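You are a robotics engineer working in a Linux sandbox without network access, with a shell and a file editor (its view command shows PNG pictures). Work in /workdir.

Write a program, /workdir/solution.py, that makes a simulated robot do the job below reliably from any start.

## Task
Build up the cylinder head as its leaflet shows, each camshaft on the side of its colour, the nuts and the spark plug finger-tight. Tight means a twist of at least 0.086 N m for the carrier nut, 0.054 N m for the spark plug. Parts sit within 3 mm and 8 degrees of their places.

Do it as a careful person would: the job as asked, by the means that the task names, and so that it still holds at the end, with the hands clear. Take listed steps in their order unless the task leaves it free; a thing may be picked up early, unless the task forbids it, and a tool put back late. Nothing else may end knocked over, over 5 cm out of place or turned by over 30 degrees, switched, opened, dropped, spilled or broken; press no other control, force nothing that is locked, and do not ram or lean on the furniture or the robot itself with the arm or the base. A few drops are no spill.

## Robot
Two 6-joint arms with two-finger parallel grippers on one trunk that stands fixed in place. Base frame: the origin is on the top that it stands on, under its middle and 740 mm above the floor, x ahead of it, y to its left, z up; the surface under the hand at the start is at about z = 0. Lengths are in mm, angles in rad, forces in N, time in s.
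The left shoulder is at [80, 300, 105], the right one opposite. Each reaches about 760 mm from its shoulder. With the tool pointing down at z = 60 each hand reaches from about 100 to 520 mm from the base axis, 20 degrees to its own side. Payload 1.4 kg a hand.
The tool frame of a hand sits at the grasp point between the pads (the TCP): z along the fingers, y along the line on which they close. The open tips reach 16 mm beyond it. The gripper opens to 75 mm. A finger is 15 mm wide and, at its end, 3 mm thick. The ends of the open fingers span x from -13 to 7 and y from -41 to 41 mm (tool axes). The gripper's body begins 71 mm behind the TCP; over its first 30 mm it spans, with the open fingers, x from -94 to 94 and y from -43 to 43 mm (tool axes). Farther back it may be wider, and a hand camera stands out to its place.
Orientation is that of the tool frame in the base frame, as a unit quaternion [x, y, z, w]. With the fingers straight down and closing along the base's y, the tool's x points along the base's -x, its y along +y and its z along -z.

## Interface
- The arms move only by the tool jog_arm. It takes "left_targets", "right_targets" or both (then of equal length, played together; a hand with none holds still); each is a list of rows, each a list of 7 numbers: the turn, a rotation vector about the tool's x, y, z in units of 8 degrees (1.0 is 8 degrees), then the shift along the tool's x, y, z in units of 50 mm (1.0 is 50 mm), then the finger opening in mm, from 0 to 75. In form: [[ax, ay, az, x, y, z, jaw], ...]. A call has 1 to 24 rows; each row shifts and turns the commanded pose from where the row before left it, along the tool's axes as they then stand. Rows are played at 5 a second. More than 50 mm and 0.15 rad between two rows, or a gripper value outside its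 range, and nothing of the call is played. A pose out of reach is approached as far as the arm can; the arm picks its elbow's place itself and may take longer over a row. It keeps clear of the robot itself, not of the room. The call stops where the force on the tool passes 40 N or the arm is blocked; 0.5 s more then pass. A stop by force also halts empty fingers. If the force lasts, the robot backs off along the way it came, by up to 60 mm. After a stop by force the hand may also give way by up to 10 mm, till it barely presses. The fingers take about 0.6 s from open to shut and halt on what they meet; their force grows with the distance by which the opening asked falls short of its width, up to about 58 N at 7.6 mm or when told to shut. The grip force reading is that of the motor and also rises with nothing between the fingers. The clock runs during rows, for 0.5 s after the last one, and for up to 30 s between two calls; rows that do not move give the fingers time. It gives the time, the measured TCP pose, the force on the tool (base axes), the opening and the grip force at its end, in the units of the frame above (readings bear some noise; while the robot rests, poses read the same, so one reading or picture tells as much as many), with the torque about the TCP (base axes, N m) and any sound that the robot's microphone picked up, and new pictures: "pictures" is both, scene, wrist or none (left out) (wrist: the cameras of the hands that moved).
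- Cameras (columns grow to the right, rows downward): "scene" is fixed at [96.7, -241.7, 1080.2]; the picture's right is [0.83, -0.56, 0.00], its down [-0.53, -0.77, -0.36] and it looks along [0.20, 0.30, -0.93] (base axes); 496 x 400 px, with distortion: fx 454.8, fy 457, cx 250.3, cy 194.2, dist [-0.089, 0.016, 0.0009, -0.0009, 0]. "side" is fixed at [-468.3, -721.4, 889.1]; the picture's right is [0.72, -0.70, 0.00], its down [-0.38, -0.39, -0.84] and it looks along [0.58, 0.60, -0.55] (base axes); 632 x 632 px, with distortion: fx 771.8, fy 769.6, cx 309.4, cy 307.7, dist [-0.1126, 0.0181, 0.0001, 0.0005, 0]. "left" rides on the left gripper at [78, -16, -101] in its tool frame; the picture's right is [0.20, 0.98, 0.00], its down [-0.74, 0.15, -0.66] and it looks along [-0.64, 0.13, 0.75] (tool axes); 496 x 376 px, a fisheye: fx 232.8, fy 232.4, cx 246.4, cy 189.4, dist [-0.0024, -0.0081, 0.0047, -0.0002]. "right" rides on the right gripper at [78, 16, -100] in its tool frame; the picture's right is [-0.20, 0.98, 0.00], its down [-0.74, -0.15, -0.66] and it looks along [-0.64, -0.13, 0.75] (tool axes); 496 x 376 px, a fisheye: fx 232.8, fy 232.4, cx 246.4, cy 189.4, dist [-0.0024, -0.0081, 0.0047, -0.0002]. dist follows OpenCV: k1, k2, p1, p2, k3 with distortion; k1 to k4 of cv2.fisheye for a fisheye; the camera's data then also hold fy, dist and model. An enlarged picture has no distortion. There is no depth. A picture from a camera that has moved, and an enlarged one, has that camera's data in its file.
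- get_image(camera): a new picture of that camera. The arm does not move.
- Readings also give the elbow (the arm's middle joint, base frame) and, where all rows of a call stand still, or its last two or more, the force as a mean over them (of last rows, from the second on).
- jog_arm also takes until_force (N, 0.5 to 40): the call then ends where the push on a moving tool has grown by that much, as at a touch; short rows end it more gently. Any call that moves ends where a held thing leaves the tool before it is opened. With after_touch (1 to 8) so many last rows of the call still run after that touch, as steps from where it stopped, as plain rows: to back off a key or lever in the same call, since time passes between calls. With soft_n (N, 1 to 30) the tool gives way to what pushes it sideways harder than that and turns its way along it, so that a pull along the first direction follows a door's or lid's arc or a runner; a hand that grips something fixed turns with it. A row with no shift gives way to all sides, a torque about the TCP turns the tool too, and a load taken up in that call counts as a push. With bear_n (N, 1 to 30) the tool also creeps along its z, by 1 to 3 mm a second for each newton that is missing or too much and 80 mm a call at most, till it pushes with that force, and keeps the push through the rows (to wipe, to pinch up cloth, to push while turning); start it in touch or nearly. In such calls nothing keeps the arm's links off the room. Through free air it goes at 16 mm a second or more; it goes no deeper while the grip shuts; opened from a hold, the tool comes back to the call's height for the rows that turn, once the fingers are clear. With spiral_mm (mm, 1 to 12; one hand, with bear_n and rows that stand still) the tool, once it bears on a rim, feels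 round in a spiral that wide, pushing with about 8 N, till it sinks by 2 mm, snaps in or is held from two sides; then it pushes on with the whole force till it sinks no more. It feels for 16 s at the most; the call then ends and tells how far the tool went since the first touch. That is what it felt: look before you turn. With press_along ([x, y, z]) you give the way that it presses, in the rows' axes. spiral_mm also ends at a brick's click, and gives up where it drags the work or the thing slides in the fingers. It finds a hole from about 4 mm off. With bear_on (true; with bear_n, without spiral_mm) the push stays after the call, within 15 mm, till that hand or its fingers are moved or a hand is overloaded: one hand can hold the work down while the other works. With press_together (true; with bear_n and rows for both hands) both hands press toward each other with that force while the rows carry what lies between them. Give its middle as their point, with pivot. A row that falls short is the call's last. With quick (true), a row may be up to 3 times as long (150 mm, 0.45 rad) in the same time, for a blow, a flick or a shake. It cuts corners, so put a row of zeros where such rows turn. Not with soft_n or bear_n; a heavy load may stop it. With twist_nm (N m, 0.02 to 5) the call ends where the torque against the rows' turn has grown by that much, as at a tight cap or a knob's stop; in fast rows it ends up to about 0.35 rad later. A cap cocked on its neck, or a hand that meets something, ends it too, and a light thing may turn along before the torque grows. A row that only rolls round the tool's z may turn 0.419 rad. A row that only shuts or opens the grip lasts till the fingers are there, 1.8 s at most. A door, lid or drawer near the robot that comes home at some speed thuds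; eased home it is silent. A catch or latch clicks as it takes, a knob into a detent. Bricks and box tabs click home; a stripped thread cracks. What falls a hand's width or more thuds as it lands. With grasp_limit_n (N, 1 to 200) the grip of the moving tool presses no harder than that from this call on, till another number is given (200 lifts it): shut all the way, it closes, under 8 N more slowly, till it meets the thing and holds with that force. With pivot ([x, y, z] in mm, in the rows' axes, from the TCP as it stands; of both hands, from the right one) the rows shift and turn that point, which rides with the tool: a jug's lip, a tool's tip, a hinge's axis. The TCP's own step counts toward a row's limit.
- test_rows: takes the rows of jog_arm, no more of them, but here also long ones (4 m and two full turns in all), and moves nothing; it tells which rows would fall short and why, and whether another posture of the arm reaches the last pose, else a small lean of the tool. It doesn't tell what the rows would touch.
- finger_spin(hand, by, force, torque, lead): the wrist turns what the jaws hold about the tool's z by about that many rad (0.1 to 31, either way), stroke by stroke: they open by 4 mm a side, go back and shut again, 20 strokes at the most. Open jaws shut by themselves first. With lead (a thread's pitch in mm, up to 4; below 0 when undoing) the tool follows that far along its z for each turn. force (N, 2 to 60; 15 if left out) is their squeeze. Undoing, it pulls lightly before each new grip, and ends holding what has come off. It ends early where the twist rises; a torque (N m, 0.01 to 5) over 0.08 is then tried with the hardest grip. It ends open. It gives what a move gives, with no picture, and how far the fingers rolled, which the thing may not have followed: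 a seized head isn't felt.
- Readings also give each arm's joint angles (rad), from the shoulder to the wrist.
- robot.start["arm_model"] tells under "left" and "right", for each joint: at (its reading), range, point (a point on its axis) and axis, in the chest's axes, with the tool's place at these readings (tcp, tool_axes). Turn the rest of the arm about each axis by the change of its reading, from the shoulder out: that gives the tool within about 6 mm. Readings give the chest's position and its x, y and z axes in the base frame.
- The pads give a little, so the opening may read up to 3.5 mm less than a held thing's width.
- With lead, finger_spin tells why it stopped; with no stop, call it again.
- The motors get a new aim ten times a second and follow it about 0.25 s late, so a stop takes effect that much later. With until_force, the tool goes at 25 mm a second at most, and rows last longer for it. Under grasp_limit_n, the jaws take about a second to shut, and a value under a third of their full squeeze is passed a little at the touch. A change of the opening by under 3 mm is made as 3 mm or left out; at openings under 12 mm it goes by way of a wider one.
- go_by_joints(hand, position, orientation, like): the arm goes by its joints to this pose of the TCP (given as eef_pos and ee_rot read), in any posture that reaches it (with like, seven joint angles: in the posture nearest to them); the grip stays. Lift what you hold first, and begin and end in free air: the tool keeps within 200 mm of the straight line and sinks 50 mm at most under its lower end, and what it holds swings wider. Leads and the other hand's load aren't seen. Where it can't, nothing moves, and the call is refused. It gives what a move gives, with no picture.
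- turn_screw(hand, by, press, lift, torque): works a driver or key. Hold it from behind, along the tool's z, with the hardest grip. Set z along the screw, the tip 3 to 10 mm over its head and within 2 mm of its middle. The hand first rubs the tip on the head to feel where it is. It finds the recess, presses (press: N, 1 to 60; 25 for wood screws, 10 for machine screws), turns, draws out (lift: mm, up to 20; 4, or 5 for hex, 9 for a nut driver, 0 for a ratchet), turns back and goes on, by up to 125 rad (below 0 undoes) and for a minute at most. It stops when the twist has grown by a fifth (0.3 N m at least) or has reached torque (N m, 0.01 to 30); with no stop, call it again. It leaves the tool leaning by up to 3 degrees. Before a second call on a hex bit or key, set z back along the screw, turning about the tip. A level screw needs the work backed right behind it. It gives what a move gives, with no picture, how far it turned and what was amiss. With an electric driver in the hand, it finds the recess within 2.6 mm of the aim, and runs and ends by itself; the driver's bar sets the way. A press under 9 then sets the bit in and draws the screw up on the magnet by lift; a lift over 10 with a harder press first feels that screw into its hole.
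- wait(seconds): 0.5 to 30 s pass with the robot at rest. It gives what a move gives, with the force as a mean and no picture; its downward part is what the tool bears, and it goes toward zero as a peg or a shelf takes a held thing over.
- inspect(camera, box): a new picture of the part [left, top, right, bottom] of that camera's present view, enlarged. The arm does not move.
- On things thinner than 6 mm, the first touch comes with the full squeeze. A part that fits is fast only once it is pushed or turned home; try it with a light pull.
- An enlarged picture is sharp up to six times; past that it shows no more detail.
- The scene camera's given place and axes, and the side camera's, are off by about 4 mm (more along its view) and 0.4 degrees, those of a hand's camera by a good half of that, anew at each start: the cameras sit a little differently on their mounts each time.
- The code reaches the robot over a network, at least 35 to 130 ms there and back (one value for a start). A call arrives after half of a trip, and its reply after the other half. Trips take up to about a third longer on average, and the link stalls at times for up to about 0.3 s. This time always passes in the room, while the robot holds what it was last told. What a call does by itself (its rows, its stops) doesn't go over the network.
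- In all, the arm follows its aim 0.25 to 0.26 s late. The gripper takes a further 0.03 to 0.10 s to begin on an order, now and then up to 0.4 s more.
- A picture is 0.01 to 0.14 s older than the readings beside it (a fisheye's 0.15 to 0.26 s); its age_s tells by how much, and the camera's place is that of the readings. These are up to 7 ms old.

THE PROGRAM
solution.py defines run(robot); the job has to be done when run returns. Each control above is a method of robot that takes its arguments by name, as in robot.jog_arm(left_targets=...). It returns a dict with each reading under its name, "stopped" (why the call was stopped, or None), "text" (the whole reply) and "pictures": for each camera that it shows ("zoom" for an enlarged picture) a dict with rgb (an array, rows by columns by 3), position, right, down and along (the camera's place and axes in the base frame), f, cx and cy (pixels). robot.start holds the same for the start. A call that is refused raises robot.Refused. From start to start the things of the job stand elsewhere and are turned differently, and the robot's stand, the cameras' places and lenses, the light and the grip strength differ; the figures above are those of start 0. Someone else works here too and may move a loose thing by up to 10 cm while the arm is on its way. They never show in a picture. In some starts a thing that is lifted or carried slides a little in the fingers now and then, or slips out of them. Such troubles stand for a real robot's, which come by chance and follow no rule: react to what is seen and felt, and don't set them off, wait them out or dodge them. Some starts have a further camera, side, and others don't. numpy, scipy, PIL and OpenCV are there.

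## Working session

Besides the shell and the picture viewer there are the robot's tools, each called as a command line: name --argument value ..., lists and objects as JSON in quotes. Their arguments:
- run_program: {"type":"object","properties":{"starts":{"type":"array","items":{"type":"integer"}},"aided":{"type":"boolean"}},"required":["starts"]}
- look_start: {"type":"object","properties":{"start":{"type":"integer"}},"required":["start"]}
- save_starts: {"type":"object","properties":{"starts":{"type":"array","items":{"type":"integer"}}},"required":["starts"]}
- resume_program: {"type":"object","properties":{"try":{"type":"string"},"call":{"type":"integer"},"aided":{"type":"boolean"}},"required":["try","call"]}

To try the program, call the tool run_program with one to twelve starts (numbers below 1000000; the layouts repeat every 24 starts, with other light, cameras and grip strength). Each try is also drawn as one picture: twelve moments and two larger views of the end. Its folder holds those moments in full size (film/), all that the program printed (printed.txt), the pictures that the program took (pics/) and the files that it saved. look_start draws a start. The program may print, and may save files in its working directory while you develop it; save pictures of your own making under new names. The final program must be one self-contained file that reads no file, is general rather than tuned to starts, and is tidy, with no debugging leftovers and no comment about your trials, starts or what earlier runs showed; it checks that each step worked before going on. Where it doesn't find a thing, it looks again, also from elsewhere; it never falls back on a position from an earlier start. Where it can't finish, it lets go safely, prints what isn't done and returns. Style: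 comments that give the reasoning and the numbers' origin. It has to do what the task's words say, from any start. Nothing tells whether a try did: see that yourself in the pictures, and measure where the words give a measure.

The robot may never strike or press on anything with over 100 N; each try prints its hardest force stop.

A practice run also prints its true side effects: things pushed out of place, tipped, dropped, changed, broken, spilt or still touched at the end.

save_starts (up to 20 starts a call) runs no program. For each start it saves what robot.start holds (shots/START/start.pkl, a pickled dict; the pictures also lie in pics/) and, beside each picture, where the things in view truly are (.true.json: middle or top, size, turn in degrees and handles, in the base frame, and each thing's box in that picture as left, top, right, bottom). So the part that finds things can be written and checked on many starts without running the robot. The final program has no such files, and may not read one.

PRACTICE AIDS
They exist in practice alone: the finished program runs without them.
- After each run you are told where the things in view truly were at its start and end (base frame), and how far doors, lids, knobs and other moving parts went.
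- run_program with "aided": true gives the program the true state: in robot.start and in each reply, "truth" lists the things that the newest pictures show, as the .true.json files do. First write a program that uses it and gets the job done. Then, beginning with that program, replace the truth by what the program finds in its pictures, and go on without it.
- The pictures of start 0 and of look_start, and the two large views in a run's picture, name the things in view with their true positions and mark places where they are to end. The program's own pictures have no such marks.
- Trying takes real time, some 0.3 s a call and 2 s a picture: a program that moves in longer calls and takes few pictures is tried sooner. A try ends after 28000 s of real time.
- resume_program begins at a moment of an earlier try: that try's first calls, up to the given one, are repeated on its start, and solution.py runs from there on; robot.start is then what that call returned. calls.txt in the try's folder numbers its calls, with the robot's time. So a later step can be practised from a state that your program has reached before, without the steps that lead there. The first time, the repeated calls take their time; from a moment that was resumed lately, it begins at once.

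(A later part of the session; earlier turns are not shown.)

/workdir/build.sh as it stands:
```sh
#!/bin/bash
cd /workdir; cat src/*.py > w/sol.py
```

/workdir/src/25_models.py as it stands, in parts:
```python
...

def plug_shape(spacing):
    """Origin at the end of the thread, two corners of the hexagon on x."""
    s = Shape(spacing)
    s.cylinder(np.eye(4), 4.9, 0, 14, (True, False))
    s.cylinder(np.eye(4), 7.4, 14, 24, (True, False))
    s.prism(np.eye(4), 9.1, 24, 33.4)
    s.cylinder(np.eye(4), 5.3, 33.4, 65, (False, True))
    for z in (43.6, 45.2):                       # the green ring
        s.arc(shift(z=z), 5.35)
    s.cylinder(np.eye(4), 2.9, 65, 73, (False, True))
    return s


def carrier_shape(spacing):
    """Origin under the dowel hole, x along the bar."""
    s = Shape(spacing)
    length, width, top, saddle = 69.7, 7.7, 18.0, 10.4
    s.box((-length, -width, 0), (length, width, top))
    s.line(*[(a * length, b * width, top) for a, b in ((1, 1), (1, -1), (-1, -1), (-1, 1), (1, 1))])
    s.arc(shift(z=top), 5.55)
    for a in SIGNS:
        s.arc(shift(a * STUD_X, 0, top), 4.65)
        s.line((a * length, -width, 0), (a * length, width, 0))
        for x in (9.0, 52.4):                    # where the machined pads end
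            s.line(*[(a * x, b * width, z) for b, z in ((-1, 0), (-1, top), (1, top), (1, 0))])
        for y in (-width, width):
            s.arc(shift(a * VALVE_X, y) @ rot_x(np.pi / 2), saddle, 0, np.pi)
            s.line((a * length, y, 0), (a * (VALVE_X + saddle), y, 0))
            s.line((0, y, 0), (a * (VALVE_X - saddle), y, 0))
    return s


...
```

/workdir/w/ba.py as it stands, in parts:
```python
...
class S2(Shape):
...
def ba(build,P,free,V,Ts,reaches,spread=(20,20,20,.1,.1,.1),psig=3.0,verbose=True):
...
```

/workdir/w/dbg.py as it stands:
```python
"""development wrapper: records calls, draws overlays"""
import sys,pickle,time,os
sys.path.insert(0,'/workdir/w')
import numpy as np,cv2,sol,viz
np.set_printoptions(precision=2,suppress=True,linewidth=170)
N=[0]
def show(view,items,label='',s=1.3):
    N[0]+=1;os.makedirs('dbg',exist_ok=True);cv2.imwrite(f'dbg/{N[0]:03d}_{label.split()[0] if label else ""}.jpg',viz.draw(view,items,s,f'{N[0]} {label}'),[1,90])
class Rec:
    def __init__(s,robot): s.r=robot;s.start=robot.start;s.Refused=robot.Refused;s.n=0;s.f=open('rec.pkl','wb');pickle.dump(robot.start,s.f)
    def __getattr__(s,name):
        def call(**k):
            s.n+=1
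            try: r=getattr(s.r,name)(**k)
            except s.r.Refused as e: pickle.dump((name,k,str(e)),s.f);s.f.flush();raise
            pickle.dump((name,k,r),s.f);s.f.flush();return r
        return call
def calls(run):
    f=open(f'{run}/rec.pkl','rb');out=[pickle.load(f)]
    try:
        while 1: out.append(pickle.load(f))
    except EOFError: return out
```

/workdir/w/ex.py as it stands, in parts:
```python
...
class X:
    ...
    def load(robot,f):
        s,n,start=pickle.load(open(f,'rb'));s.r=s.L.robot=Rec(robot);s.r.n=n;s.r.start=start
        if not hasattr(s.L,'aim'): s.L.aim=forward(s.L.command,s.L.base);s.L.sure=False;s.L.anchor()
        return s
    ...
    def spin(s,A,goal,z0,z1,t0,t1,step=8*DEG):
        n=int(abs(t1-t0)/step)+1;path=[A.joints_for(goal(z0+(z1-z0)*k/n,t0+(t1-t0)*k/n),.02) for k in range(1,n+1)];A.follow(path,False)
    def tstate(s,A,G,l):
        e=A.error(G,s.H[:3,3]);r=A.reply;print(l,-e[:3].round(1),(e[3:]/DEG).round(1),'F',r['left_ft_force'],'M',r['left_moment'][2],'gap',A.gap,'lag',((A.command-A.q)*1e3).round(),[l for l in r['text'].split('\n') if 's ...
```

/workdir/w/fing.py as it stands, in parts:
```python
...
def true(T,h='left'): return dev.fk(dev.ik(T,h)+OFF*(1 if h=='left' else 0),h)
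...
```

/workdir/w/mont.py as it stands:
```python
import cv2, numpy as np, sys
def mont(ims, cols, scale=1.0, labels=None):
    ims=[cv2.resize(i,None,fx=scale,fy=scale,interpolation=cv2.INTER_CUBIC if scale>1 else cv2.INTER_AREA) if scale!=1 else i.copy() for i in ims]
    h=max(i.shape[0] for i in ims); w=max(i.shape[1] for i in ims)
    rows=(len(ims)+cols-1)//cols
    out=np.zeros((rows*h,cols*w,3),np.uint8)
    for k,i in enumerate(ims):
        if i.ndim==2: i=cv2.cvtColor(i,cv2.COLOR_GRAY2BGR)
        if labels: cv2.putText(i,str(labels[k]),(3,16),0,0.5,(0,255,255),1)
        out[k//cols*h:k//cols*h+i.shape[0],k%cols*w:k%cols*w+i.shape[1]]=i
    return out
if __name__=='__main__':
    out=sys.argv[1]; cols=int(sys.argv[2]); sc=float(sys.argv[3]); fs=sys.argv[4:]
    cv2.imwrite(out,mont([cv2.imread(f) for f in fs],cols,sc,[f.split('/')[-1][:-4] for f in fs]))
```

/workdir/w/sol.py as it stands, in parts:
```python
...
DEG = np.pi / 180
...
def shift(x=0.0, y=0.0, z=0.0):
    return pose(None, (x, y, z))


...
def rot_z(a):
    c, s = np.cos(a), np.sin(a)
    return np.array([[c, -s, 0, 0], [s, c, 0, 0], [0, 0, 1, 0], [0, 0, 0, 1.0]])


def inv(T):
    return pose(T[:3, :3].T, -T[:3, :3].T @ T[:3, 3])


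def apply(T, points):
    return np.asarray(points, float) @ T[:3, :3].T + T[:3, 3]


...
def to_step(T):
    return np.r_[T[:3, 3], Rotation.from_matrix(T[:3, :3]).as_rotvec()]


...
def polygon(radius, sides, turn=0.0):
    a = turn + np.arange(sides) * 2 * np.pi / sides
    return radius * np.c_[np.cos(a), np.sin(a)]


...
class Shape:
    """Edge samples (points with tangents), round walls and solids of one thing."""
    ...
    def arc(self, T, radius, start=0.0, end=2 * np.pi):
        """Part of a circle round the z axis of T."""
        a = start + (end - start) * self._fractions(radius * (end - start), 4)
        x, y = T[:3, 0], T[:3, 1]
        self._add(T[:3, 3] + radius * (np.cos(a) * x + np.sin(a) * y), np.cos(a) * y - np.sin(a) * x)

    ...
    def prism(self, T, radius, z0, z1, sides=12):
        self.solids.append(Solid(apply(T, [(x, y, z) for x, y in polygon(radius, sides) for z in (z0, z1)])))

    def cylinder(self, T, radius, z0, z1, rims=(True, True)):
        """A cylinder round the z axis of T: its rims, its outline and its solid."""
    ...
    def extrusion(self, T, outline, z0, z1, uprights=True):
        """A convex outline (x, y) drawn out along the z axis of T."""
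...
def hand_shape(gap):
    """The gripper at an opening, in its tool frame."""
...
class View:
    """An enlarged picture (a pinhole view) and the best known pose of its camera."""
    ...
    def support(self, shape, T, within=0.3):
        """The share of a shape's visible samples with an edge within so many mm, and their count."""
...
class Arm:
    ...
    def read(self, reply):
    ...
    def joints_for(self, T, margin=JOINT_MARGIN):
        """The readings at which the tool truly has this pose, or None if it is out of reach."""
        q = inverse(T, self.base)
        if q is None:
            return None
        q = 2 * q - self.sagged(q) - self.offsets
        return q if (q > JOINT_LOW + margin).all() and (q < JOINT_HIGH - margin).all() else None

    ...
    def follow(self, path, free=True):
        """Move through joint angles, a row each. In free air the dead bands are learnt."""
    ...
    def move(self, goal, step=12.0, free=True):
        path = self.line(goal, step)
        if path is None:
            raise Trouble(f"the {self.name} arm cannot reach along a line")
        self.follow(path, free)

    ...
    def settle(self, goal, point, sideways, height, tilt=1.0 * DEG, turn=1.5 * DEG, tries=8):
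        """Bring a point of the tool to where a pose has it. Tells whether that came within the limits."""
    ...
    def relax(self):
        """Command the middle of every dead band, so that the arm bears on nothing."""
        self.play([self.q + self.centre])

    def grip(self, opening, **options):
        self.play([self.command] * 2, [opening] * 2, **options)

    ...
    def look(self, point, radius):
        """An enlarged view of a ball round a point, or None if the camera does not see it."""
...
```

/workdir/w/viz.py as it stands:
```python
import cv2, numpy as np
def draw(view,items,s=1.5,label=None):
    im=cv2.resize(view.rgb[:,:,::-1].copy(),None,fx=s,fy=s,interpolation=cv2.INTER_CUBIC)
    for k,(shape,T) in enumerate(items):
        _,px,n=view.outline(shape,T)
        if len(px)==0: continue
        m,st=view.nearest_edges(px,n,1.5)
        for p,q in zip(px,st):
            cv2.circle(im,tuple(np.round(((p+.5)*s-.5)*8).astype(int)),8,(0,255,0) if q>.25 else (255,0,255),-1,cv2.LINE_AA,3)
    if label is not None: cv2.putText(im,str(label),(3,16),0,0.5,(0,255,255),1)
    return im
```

```bash
cd /workdir && python3 -c "
import json
d=json.load(open('shots/9/pics/000_scene.true.json'))
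for t in d['things']: print(t)
" | cut -c1-260
cat > w/plugfit.py <<'E'
from ba import *
from dbg import calls
from viz import draw
from mont import mont
import pickle, ex
C=calls('/workdir/runs/022_start9')
s,n,start=pickle.load(open('/workdir/runs/022_start9/state_211.pkl','rb'))
Z=[(i,c[2]['pictures']['zoom']) for i,c in enumerate(C) if i and c[0]=='inspect']
print([i for i,_ in Z])
A=s.L;H=s.H
V=[View(p,A.mount,[(hand_shape(9),np.eye(4))]) for _,p in Z[1:5]]
I=np.eye(4)
def plug(P):
    s=S2(1.5,'plug');s.cylinder(I,P['rs'],P['zs'],P['z0'],(1,0));s.cylinder(I,P['rb'],P['z0'],P['z1'],(1,0));s.extrusion(I,polygon(P['rh'],6),P['z1'],P['z2'])
    s.cylinder(I,P['rc'],P['z2'],P['z5'],(0,0))
    for z in('z3','z4'): s.arc(shift(z=P[z]),P['rc']+.1)
    s.cylinder(I,P['rt'],P['z6'],73);return s
P=dict(rs=4.9,zs=4,z0=14,rb=7.4,z1=24,z2=32,rh=9.1,rc=5.3,z3=41.5,z4=43.5,z5=64,z6=65,rt=3)
best=max((V[2].support(plug(P),H@rot_z(a*DEG),.4)[0],a) for a in range(0,60,3));print(best)
T0=H@rot_z(best[1]*DEG)
P,Ts=ba(plug,P,[k for k in P if k not in('z5',)],V,[T0]*4,(2,1.5,1,1,.7,.5,.5,.3),(.03,.03,.03,.001,.001,.02),psig=1.)
cv2.imwrite('/tmp/m.jpg',mont([draw(v,[(plug(P),T)],1.3) for v,T in zip(V,Ts)],4))
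print(H)
E
cd w && python3 plugfit.py
```

```text
{'name': 'blue inlet camshaft', 'centre': [452.0, 285.0, 34.0], 'size': [144.0, 51.0, 51.0], 'yaw': -90.0, 'tilt': 0, 'foot_top_z': [9.0, 60.0], 'box': [138, 133, 195, 158]}
{'name': 'red exhaust camshaft', 'centre': [368.0, 285.0, 34.0], 'size': [144.0, 51.0, 51.0], 'yaw': -90.0, 'tilt': 0, 'foot_top_z': [9.0, 60.0], 'box': [123, 164, 184, 188]}
{'name': 'bucket tappet', 'centre': [313.0, 243.0, 11.0], 'size': [26.0, 26.0, 22.0], 'yaw': -104.0, 'tilt': 0, 'foot_top_z': [0.0, 22.0], 'box': [159, 199, 171, 213]}
{'name': 'bucket tappet', 'centre': [536.0, 183.0, 11.0], 'size': [26.0, 26.0, 22.0], 'yaw': 98.0, 'tilt': 0, 'foot_top_z': [0.0, 22.0], 'box': [210, 126, 221, 139]}
{'name': 'bucket tappet', 'centre': [128.0, 242.0, 11.0], 'size': [26.0, 26.0, 22.0], 'yaw': 97.0, 'tilt': 0, 'foot_top_z': [0.0, 22.0], 'box': [133, 275, 147, 289]}
{'name': 'bucket tappet', 'centre': [515.0, 336.0, 11.0], 'size': [26.0, 26.0, 22.0], 'yaw': 86.0, 'tilt': 0, 'foot_top_z': [0.0, 22.0]}
{'name': 'dowel pin', 'centre': [236.0, 129.0, 12.0], 'size': [10.0, 10.0, 24.0], 'yaw': -93.0, 'tilt': 0, 'foot_top_z': [0.0, 24.0], 'box': [199, 245, 205, 252]}
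{'name': 'cam carrier', 'centre': [318.0, -116.0, 9.0], 'size': [18.0, 139.0, 18.0], 'yaw': 133.0, 'tilt': 0, 'foot_top_z': [0.0, 18.0], 'box': [296, 213, 335, 268]}
{'name': 'dowel pin', 'centre': [515.0, 24.0, 12.0], 'size': [10.0, 10.0, 24.0], 'yaw': 154.0, 'tilt': 0, 'foot_top_z': [0.0, 24.0], 'box': [273, 149, 277, 157]}
{'name': 'cam carrier', 'centre': [267.0, 226.0, 9.0], 'size': [18.0, 139.0, 18.0], 'yaw': 176.0, 'tilt': 0, 'foot_top_z': [0.0, 18.0], 'box': [137, 213, 196, 240]}
{'name': 'carrier nut', 'centre': [269.0, -24.0, 6.0], 'size': [16.0, 16.0, 11.0], 'yaw': 0.0, 'tilt': 0, 'foot_top_z': [0.0, 11.0], 'box': [268, 248, 275, 255]}
{'name': 'carrier nut', 'centre': [522.0, -8.0, 6.0], 'size': [16.0, 16.0, 11.0], 'yaw': 1.0, 'tilt': 0, 'foot_top_z': [0.0, 11.0], 'box': [285, 151, 291, 158]}
{'name': 'carrier nut', 'centre': [157.0, 78.0, 6.0], 'size': [16.0, 16.0, 11.0], 'yaw': 109.0, 'tilt': 0, 'foot_top_z': [0.0, 11.0], 'box': [211, 285, 218, 293]}
{'name': 'carrier nut', 'centre': [547.0, -192.0, 6.0], 'size': [16.0, 16.0, 11.0], 'yaw': 139.0, 'tilt': 0, 'foot_top_z': [0.0, 11.0], 'box': [359, 158, 366, 166]}
{'name': 'spark plug', 'centre': [426.0, -123.0, 48.0], 'size': [18.0, 16.0, 73.0], 'yaw': -101.0, 'tilt': 0, 'foot_top_z': [11.0, 84.0], 'box': [325, 184, 334, 199]}
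{'name': 'large golden gear', 'centre': [377.0, -285.0, 19.0], 'size': [59.0, 57.0, 14.0], 'yaw': -90.0, 'tilt': 0, 'foot_top_z': [12.0, 26.0], 'box': [380, 218, 407, 245]}
[3, 12, 13, 14, 15, 18, 28, 34, 37, 48, 70, 90, 112]
(0.8380021315662624, 3)
rs=4.95(0.05)  zs=3.67(0.37)  z0=14.18(0.08)  rb=7.50(0.04)  z1=23.70(0.06)  z2=31.57(0.05)  rh=9.25(0.02)  rc=5.36(0.05)  z3=41.78(0.06)  z4=43.70(0.06)  z6=64.43(0.15)  rt=3.10(0.07) med 0.35
[[-0.88  0.   -0.48 24.67]
 [-0.    1.    0.   -0.24]
 [ 0.48  0.   -0.88 59.53]
 [ 0.    0.    0.    1.  ]]
```

View /tmp/m.jpg

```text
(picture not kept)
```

```bash
cd /workdir/w && python3 - <<'E'
import re
s=open('plugfit.py').read()
s=s[:s.index("P=dict(rs")]
s=s.replace("s.cylinder(I,P['rt'],P['z6'],73)","s.cylinder(I,P['rt'],P['z6'],P['zt'])")
s+='''
P=dict(rs=4.95,zs=0,z0=12.2,rb=7.5,z1=21.7,z2=29.6,rh=9.24,rc=5.36,z3=39.8,z4=41.7,z5=62,z6=65,rt=3,zt=72.6)
T0=H@rot_z(3*DEG)@shift(z=2)
for v in V: v.screens=[]
P,Ts=ba(plug,P,[k for k in P if k not in('z5','rh','z1')],V,[T0]*4,(1.5,1,1,.7,.5,.5,.3),(.1,.1,.03,.002,.002,.02),psig=1.)
cv2.imwrite('/tmp/m.jpg',mont([draw(v,[(plug(P),T)],1.) for v,T in zip(V,Ts)],4))
for T in Ts: print(to_step(inv(H)@T))
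'''
open('plugfit.py','w').write(s)
E
python3 plugfit.py
```

```text
[3, 12, 13, 14, 15, 18, 28, 34, 37, 48, 70, 90, 112]
rs=4.94(0.04)  zs=-0.25(0.11)  z0=12.18(0.09)  rb=7.50(0.04)  z2=29.57(0.06)  rc=5.32(0.04)  z3=39.75(0.06)  z4=41.66(0.06)  z6=65.64(0.09)  rt=2.98(0.04)  zt=73.20(0.06) med 0.49
[-0.02 -0.01  2.   -0.   -0.    0.08]
[-0.    0.05  2.    0.    0.    0.07]
[-0.01  0.05  2.    0.    0.    0.07]
[-0.01  0.    2.   -0.   -0.    0.05]
```

View /tmp/m.jpg

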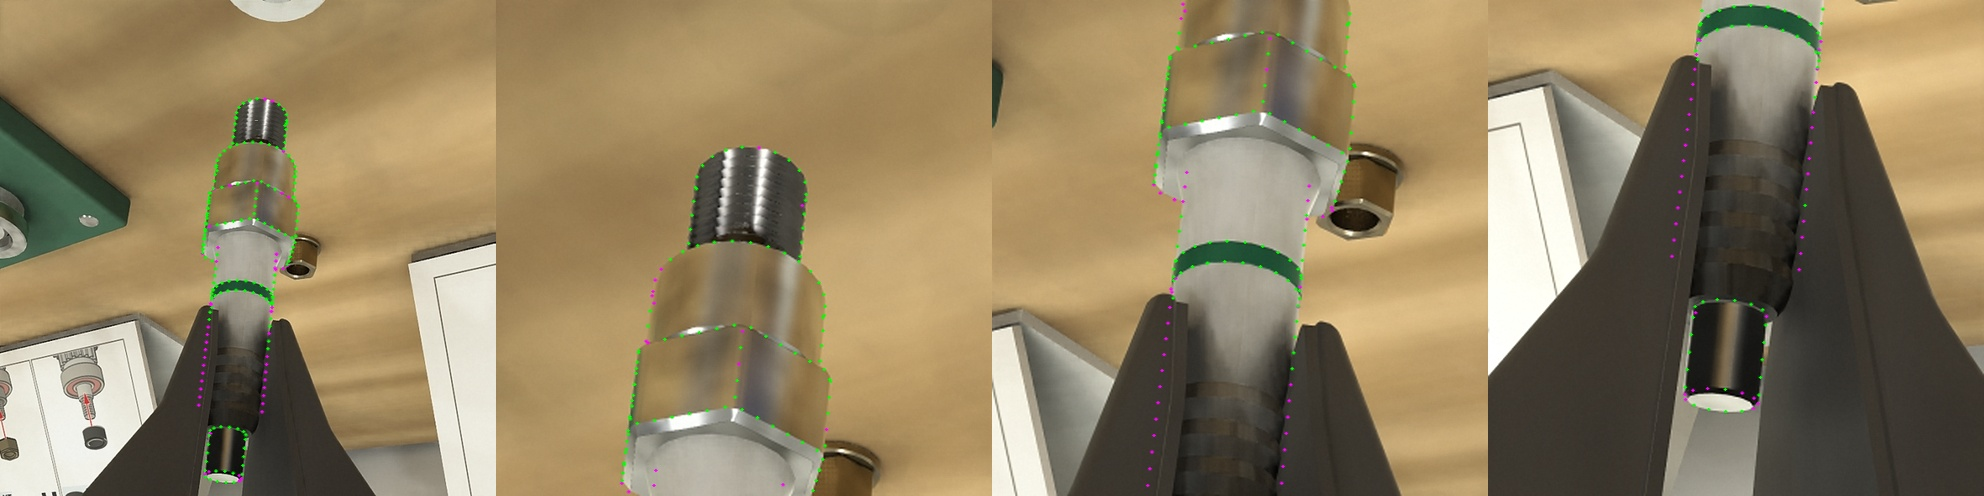

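```bash
cd /workdir && python3 - <<'E'
s=open('src/25_models.py').read()
a=s.index('def plug_shape');b=s.index('def carrier_shape')
s=s[:a]+'''def plug_shape(spacing):
    """Origin at the end of the thread. The hexagon may stand any way, so it has no edges here."""
    s = Shape(spacing)
    s.cylinder(np.eye(4), 4.95, 0, 12.2, (True, False))
    s.cylinder(np.eye(4), 7.5, 12.2, 21.7, (True, False))
    s.prism(np.eye(4), 9.1, 21.7, 30.5)
    s.prism(np.eye(4), 5.3, 30.5, 65)
    s.cylinder(np.eye(4), 5.3, 35, 61, (False, False))
    for z in (39.75, 41.65):                     # the green ring
        s.arc(shift(z=z), 5.42)
    s.cylinder(np.eye(4), 3.0, 65.6, 72.6, (True, False))
    s.arc(shift(z=73), 2.6)
    return s


'''+s[b:]
open('src/25_models.py','w').write(s)
E
./build.sh
cat > solution.py <<'E'
import sys; sys.path.insert(0,'/workdir/w')
from ex import *
def run(robot):
    x=X.load(robot,'/workdir/runs/022_start9/state_295.pkl');A=x.L;H=x.H;p=H[:3,3];z=x.z;C=x.C
    goal=lambda z,t=0:shift(0,0,z)@C@rot_z(t)@inv(H)
    for k in range(15):
        for j in range(1 if k<8 else 3):
            n=1 if k<8 else 3
            x.spin(A,goal,z-.33*j/n,z-.33*(j+1)/n,-120*DEG*j/n,-120*DEG*(j+1)/n);x.tstate(A,goal(0,-120*DEG*(j+1)/n),f't{k}')
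        z-=.33
        A.relax();A.grip(20);A.follow([A.joints_for(goal(z,-120*DEG*(1-j/16)),.02) for j in range(1,17)]);A.settle(goal(z),p,1.3,2,2*DEG,3*DEG)
        if k>=9:
            v=A.look(apply(x.head,(0,0,90)),32);show(v,[],f'back {k}')
        A.grip(0)
    A.grip(20);A.move(shift(z=40)@A.pose)
E
```

```text
(no output)
```

resume_program --try "022_start9" --call 295

```text
start 9: the program ran to its end; ended at 724 s after 111 calls; force stops 0; side effects: none; picture: runs/023_start9/film.png
truly, at the start (base frame, mm): blue inlet camshaft middle [452.0, 285.0, 34.0], turned -90.0 degrees; red exhaust camshaft middle [368.0, 285.0, 34.0], turned -90.0 degrees; bucket tappet middle [313.0, 243.0, 11.0], turned -104.0 degrees; bucket tappet middle [536.0, 183.0, 11.0], turned 98.0 degrees; bucket tappet middle [128.0, 242.0, 11.0], turned 97.0 degrees; bucket tappet middle [515.0, 336.0, 11.0], turned 86.0 degrees; dowel pin middle [236.0, 129.0, 12.0], turned -93.0 degrees; cam carrier middle [318.0, -116.0, 9.0], turned 133.0 degrees; dowel pin middle [515.0, 24.0, 12.0], turned 154.0 degrees; cam carrier middle [267.0, 226.0, 9.0], turned 176.0 degrees; carrier nut middle [269.0, -24.0, 6.0], turned 0.0 degrees; carrier nut middle [522.0, -8.0, 6.0], turned 1.0 degrees; carrier nut middle [157.0, 78.0, 6.0], turned 109.0 degrees; carrier nut middle [547.0, -192.0, 6.0], turned 139.0 degrees; spark plug middle [426.0, -123.0, 48.0], turned -101.0 degrees; large golden gear middle [377.0, -285.0, 19.0], turned -90.0 degrees
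truly, at the end (base frame, mm): blue inlet camshaft middle [452.0, 285.0, 34.0], turned -90.0 degrees; red exhaust camshaft middle [368.0, 285.0, 34.0], turned -90.0 degrees; bucket tappet middle [403.0, 61.0, 73.0], turned -103.0 degrees; bucket tappet middle [404.0, 99.0, 73.0], turned 38.0 degrees; bucket tappet middle [128.0, 242.0, 11.0], turned 97.0 degrees; bucket tappet middle [327.0, 62.0, 73.0], turned -34.0 degrees; dowel pin middle [365.0, 28.0, 99.0], turned -63.0 degrees; cam carrier middle [318.0, -116.0, 9.0], turned 133.0 degrees; dowel pin middle [365.0, 132.0, 99.0], turned 140.0 degrees; cam carrier middle [267.0, 226.0, 9.0], turned 176.0 degrees; carrier nut middle [269.0, -24.0, 6.0], turned 0.0 degrees; carrier nut middle [522.0, -8.0, 6.0], turned 1.0 degrees; carrier nut middle [157.0, 78.0, 6.0], turned 109.0 degrees; carrier nut middle [547.0, -192.0, 6.0], turned 139.0 degrees; spark plug middle [365.0, 80.0, 99.0], turned -31.0 degrees; large golden gear middle [377.0, -285.0, 19.0], turned -90.0 degrees
-2.8 -3.4 -1. ] [ 0.1 -0.8 -1.1] F [-4.6, -1.6, 0.2] M 0.34 gap 9.4 lag [ 14.  14. -22.  26.  13.  39.] 
t7 [-3.1 -3.9 -1. ] [ 0.  -0.9 -0.9] F [-3.9, -1.3, 0.3] M 0.42 gap 9.4 lag [ 14.  13. -21.  24.  11.  39.] 
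t8 [ 3.1 -2.9 -0.8] [ 0.6  0.6 -2. ] F [2.9, -5.3, 2.1] M 0.35 gap 9.4 lag [ 10. -12.  -1.  12.  31.  45.] 
t8 [ 1.8 -6.2 -1.2] [ 0.6  0.3 -0.8] F [-3.6, -0.1, -0.5] M 0.2 gap 9.4 lag [ 16.  12. -24.  41.  21.  33.] 
t8 [-3.4 -8.4 -1.6] [ 1.  -0.8 -0.8] F [-4.4, -2.8, 0.3] M 0.4 gap 9.4 lag [ 17.  16. -31.  41.  -1.  42.] 
t9 [ 2.8 -3.  -1.6] [ 0.7  0.4 -2.7] F [3.8, -5.6, 2.1] M 0.51 gap 9.4 lag [ 10. -15.   0.  10.  35.  57.] 
t9 [ 2.  -7.  -1.8] [ 0.9  0.2 -0.9] F [-1.5, -3.0, 0.1] M 0.32 gap 9.4 lag [ 14.  10. -26.  48.  17.  35.] 
t9 [-3.4 -8.5 -2.3] [ 0.8 -0.8 -0.8] F [-3.0, -3.5, 0.0] M 0.36 gap 9.4 lag [ 19.  12. -29.  42.   3.  44.] 
t10 [ 2.5 -2.6 -0.4] [ 0.6  0.6 -1.7] F [1.8, -3.9, -0.6] M 0.31 gap 9.4 lag [ 9. -9. -1. 11. 28. 39.] 
t10 [-0.5 -4.4 -1.4] [ 0.6 -0.1 -0.9] F [-3.3, -1.2, 0.3] M 0.27 gap 9.4 lag [ 12.  14. -24.  33.  17.  32.] 
t10 [-2.9 -4.5 -1.5] [ 0.3 -0.8 -1.2] F [-3.4, -2.2, 0.3] M 0.36 gap 9.4 lag [ 14.  14. -24.  31.  10.  43.] 
t11 [ 2.1 -2.7 -1.1] [ 0.7  0.4 -1.8] F [2.5, -3.2, 1.2] M 0.35 gap 9.4 lag [  7. -11.   2.   7.  25.  42.] 
t11 [ 1.7 -6.7 -1.5] [ 1.1  0.5 -0.6] F [-2.2, -0.2, -0.1] M 0.22 gap 9.4 lag [ 13.  16. -29.  49.  14.  31.] 
t11 [-3.  -7.9 -1.9] [ 1.  -0.6 -1.3] F [-5.3, -0.5, -0.1] M 0.38 gap 9.4 lag [ 17.  18. -31.  46.   3.  52.] 
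t12 [ 2.1 -2.5 -0.9] [ 0.6  0.6 -2.1] F [1.9, -4.0, 2.8] M 0.43 gap 9.4 lag [10. -9.  1.  7. 32. 47.] 
t12 [ 1.7 -6.8 -1.4] [ 1.2  0.5 -0.4] F [-2.5, -0.3, -0.8] M 0.23 gap 9.4 lag [ 12.  17. -28.  47.  11.  27.] 
t12 [-3.3 -8.6 -1.6] [ 1.3 -0.6 -1.2] F [-4.2, -2.5, -0.3] M 0.38 gap 9.4 lag [ 15.  20. -31.  45.  -2.  50.] 
t13 [ 2.4 -2.8 -3.5] [ 0.7  0.3 -2.3] F [1.9, -3.4, 0.6] M 0.38 gap 9.4 lag [  8. -13.  -5.  14.  28.  51.] 
t13 [ 2.  -6.6 -4. ] [ 0.6  0.1 -1. ] F [-3.0, -1.0, -1.6] M 0.28 gap 9.4 lag [ 15.   6. -25.  46.  21.  39.] 
t13 [-3.7 -9.5 -4. ] [ 1.1 -0.8 -0.5] F [-5.9, -3.5, -2.7] M 0.38 gap 9.4 lag [ 19.  13. -33.  46.  -3.  40.] 
t14 [ 2.6 -2.9 -1.1] [ 0.8  1.  -1.9] F [1.2, -2.6, 0.3] M 0.39 gap 9.4 lag [12. -1. -9. 18. 34. 47.] 
t14 [ 1.8 -6.4 -1.2] [ 0.9  0.5 -0.7] F [-3.5, -0.4, 0.1] M 0.22 gap 9.4 lag [ 14.  18. -25.  43.  17.  32.] 
t14 [-3.  -7.7 -1.7] [ 0.8 -0.8 -1.1] F [-3.2, -2.7, -0.2] M 0.35 gap 9.4 lag [ 17.  17. -22.  36.   4.  49.]
```

```bash
cd /workdir/runs/023_start9 && head -9 printed.txt && python3 /workdir/w/mont.py /tmp/m.jpg 3 0.9 dbg/*.jpg
```

```text
t0 [-2.3 -3.6  1.3] [ 0.2 -0.3 -0.1] F [-4.0, -0.7, -0.9] M 0.07 gap 9.4 lag [ 13.  14. -26.  26.  10.  18.] 
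t1 [-2.6 -3.1  1.3] [ 0.2 -0.4  0.1] F [-2.4, -1.9, 0.3] M 0.09 gap 9.4 lag [ 11.  11. -20.  18.   8.  13.] 
t2 [-2.5 -2.6  0.6] [ 0.3 -0.2 -0.1] F [-4.1, -0.7, -0.5] M 0.03 gap 9.4 lag [ 12.  16. -29.  27.   8.  18.] 
t3 [-2.6 -2.9  0.1] [-0.1 -0.4  0.3] F [-2.5, -1.7, -0.5] M 0.01 gap 9.4 lag [ 15.  10. -20.  16.  13.  14.] 
t4 [-2.8 -4.6  0.1] [ 0.4 -0.4  0.3] F [-2.5, -1.1, 0.2] M 0.06 gap 9.4 lag [ 14.  11. -21.  22.   6.  15.] 
t5 [-2.9 -2.3 -2.1] [-0.1 -0.9 -0.7] F [-3.0, -2.4, 0.8] M 0.27 gap 9.4 lag [ 12.   7. -22.  23.  13.  30.] 
t6 [-2.8 -3.4 -1. ] [ 0.1 -0.8 -1.1] F [-4.6, -1.6, 0.2] M 0.34 gap 9.4 lag [ 14.  14. -22.  26.  13.  39.] 
t7 [-3.1 -3.9 -1. ] [ 0.  -0.9 -0.9] F [-3.9, -1.3, 0.3] M 0.42 gap 9.4 lag [ 14.  13. -21.  24.  11.  39.] 
t8 [ 3.1 -2.9 -0.8] [ 0.6  0.6 -2. ] F [2.9, -5.3, 2.1] M 0.35 gap 9.4 lag [ 10. -12.  -1.  12.  31.  45.] 
```

View /tmp/m.jpg

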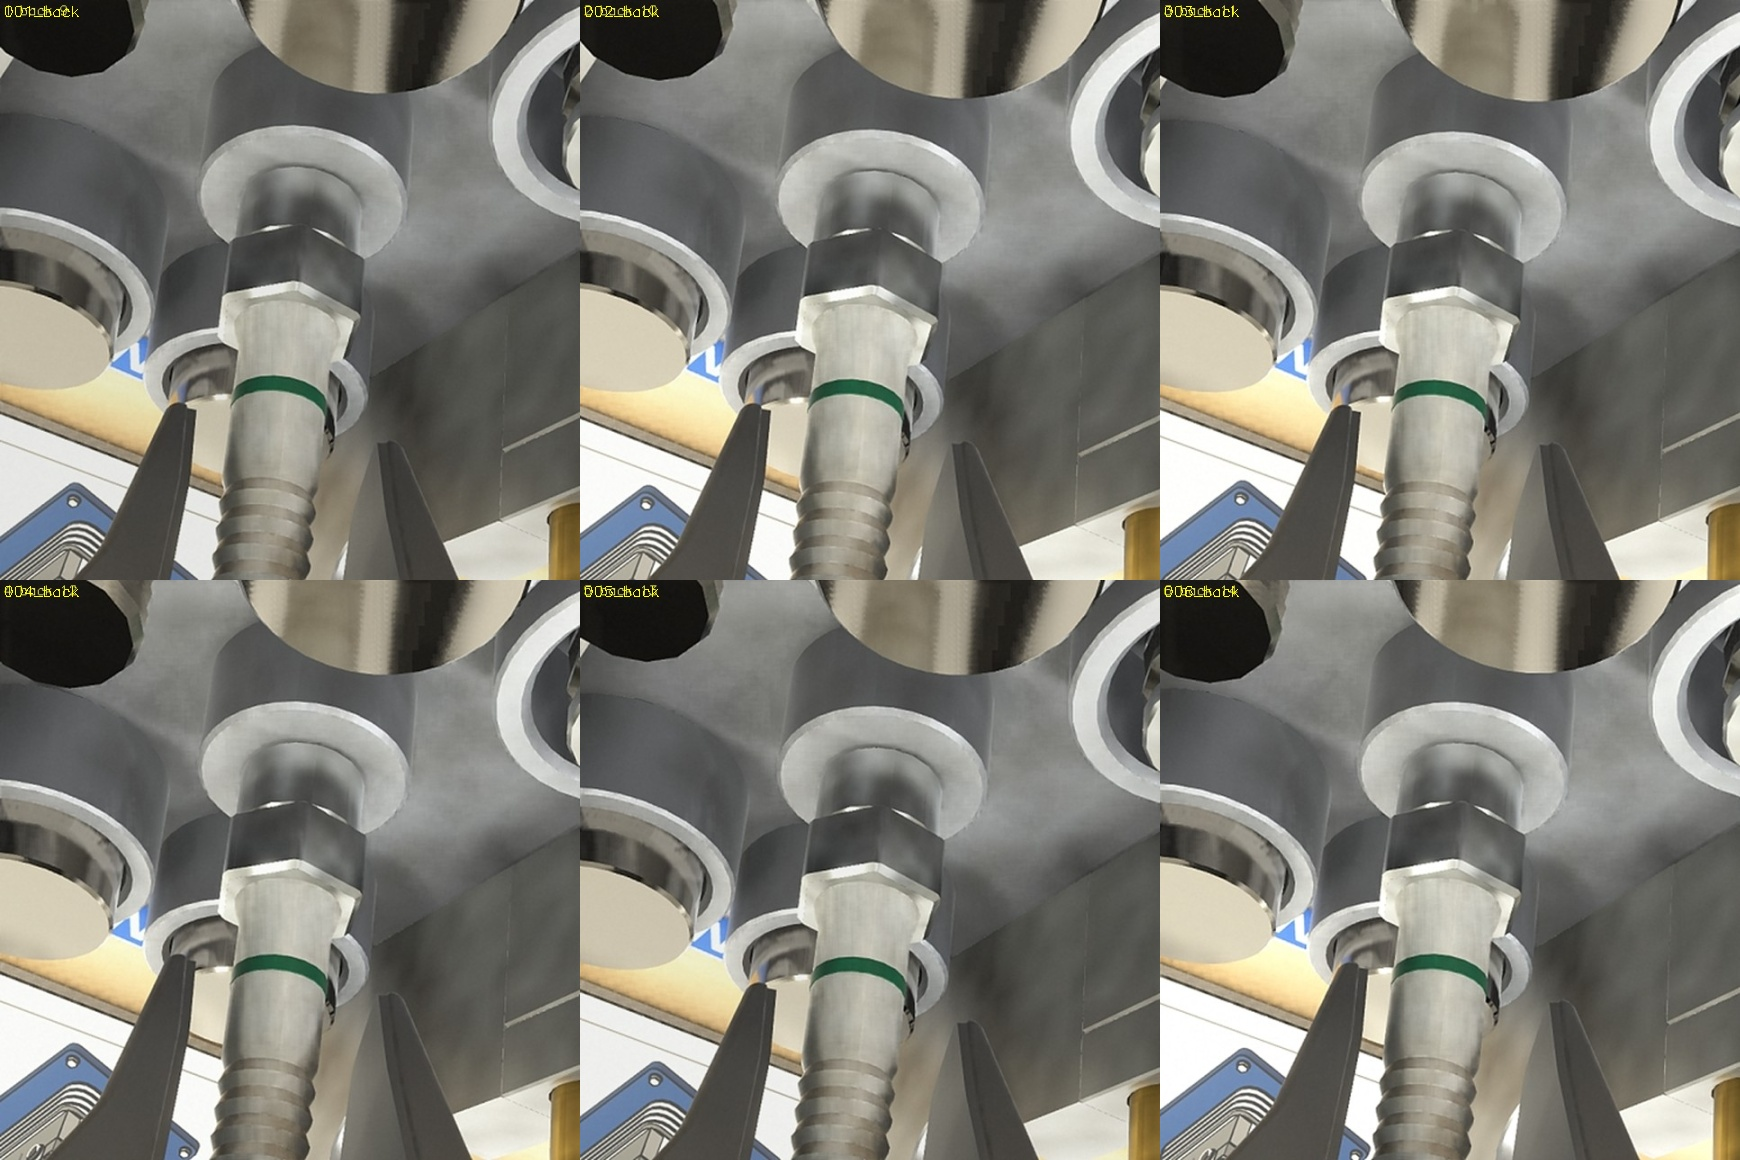

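```bash
cd /workdir/w && cat heads.py && cat > lay.py <<'E'
import json,glob,pickle,numpy as np,collections,cv2
from mont import mont
H=pickle.load(open('heads.pkl','rb'))
def truth(s):
    out={}
    for f in glob.glob(f'/workdir/shots/{s%24}/pics/*.true.json'):
        for t in json.load(open(f))['things']: out[(t['name'],*t['centre'])]=t
    return list(out.values())
if __name__=='__main__':
    pts=collections.defaultdict(list)
    for s in range(24):
        T=truth(s);h=H[s][:2,3];c=collections.Counter(t['name'] for t in T)
        cam=json.load(open(f'/workdir/shots/{s}/pics/000_scene.json'))
        print(s,h.round(),np.round(cam['position']),'n',sum(v for k,v in c.items() if any(w in k for w in('cam','tapp','dowel pin','carrier','spark'))),[(t['name'][:5],t['tilt'],t['centre'][2]) for t in T if t['tilt'] and any(w in t['name'] for w in('cam','tapp','dowel pin','carrier','spark'))])
        for t in T: pts[t['name']].append((*(np.array(t['centre'][:2])-h),t['centre'][2]))
    for k,v in pts.items(): v=np.array(v);print(k,len(v),v.min(0).round(),v.max(0).round())
    cv2.imwrite('/tmp/m.jpg',mont([cv2.imread(f'/workdir/shots/{s}/pics/000_scene.png') for s in range(24)],6,.72,list(range(24))))
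E
python3 lay.py
```

```text
from sol import *
import dev,pickle,viz
from mont import mont
sh=head_shape();out={};ims=[]
for s in range(24):
    d=pickle.load(open(f'../shots/{s}/start.pkl','rb'));best=[]
    for cam in('scene','side'):
        p=d['pictures'][cam];C=camera_pose(p)
        guess=np.array([400,90 if s not in(2,5,8,10,12,17,18,20) else (230 if s==5 else 390),60.])
        c=apply(inv(C),guess);f=c[2]*1.2;n=480
        K=np.array([[p['f'],0,p['cx']],[0,p['fy'],p['cy']],[0,0,1]]);cx,cy=n/2-f*c[:2]/c[2]
        m=cv2.initUndistortRectifyMap(K,np.array(p['dist']),None,np.array([[f,0,cx],[0,f,cy],[0,0,1]]),(n,n),cv2.CV_32FC1)
        v=View(dict(rgb=cv2.remap(p['rgb'],*m,cv2.INTER_CUBIC),f=f,cx=cx,cy=cy),C);c=[]
        for a in np.radians(np.arange(-12,13,4)):
            T=shift(*guess[:2])@rot_z(a)
            for val,o in peaks(v.slide(sh,T,110,2),1,5):
                c.append((val,shift(*(v.on_plane(v.project(guess)+o,60)-guess))@T))
        val,T=max(c,key=lambda x:x[0]);T,_=fit([v],sh,T,[20,20,.1,.002,.002,.1],[4,3,2,2,1.5]);best.append((val,T,v))
    val,T,v=max(best,key=lambda b:b[0]);out[s]=T;ims.append(viz.draw(v,[(sh,T)],.66,s))
    dist=lambda q:[int(norm(apply(T,q)[:2]-dev.BASE[h][:2])) for h in('left','right')]
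    print(s,round(val,2),T[:2,3].round(),round(heading(T)/DEG),'studs',[dist((a*61,b*52,0)) for a in(1,-1) for b in(1,-1)],'plug',dist((0,0,0)))
pickle.dump(out,open('heads.pkl','wb'));cv2.imwrite('m.png',mont(ims,6))
0 [368. 135.] [  97. -242. 1080.] n 15 [('blue ', 7, 18.0)]
1 [363.  77.] [ 108.  -72. 1047.] n 15 []
2 [388. 329.] [-129.  129. 1082.] n 15 []
3 [363.  83.] [ -50. -194. 1378.] n 15 []
4 [363.  78.] [  66.  -76. 1101.] n 15 [('red e', 126, 18.0)]
5 [309. 225.] [-327. -592.  709.] n 15 [('red e', 7, 18.0)]
6 [358.  85.] [ 128.  -10. 1018.] n 15 [('red e', 126, 18.0)]
7 [369.  80.] [  89.   38. 1066.] n 15 [('blue ', 7, 18.0)]
8 [365. 380.] [-198. -399.  903.] n 15 [('red e', 7, 18.0)]
9 [362.  82.] [ -53.  -59. 1023.] n 15 []
10 [365. 379.] [-214. -373.  878.] n 15 [('red e', 7, 18.0)]
11 [367.  78.] [ 111. -214. 1043.] n 16 []
12 [368. 378.] [ -49.  124. 1151.] n 15 []
13 [363.  84.] [-20.  -2. 996.] n 15 [('red e', 126, 18.0)]
14 [372.  80.] [ 40. -48. 990.] n 15 [('red e', 7, 18.0)]
15 [371. 129.] [  43.  235. 1091.] n 15 [('red e', 7, 18.0)]
16 [362.  90.] [-17. -78. 988.] n 15 [('red e', 7, 18.0)]
17 [372. 381.] [ -64.  120. 1126.] n 14 []
18 [370. 383.] [-180.  -16. 1451.] n 15 [('red e', 126, 18.0)]
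19 [363. 138.] [ 118. -132. 1043.] n 15 []
20 [370. 384.] [-275.  208. 1430.] n 15 []
21 [364.  72.] [ 17. -50. 998.] n 15 []
22 [358.  80.] [ 257.  -28. 1047.] n 15 [('blue ', 2, 23.0)]
23 [362.  79.] [  85.  -26. 1008.] n 15 [('red e', 2, 23.0)]
blue inlet camshaft 24 [-136.  -28.   18.] [147. 232.  34.]
red exhaust camshaft 24 [-240.  -89.   18.] [ 70. 246.  34.]
bucket tappet 96 [-285. -173.   11.] [209. 307.  11.]
dowel pin 47 [-234. -295.   12.] [238. 109.  22.]
cam carrier 48 [-263. -291.    9.] [269. 144.   9.]
carrier nut 96 [-285. -331.    6.] [203. 173.   6.]
spark plug 24 [  14. -276.   48.] [ 155. -173.   48.]
double sliding gear 3 [  -1. -468.   29.] [   7. -459.   29.]
large golden gear 12 [   5. -375.   19.] [  19. -357.   19.]
gearbox mainshaft 6 [ -73. -584.  104.] [  -0. -578.  104.]
bronze bush 1 [  96. -463.   20.] [  96. -463.   20.]
camshaft rest 1 [ 48. 222.  16.] [ 48. 222.  16.]
black gear 1 [   5. -796.   19.] [   5. -796.   19.]
pin stand 1 [ 126. -140.   12.] [ 126. -140.   12.]
```

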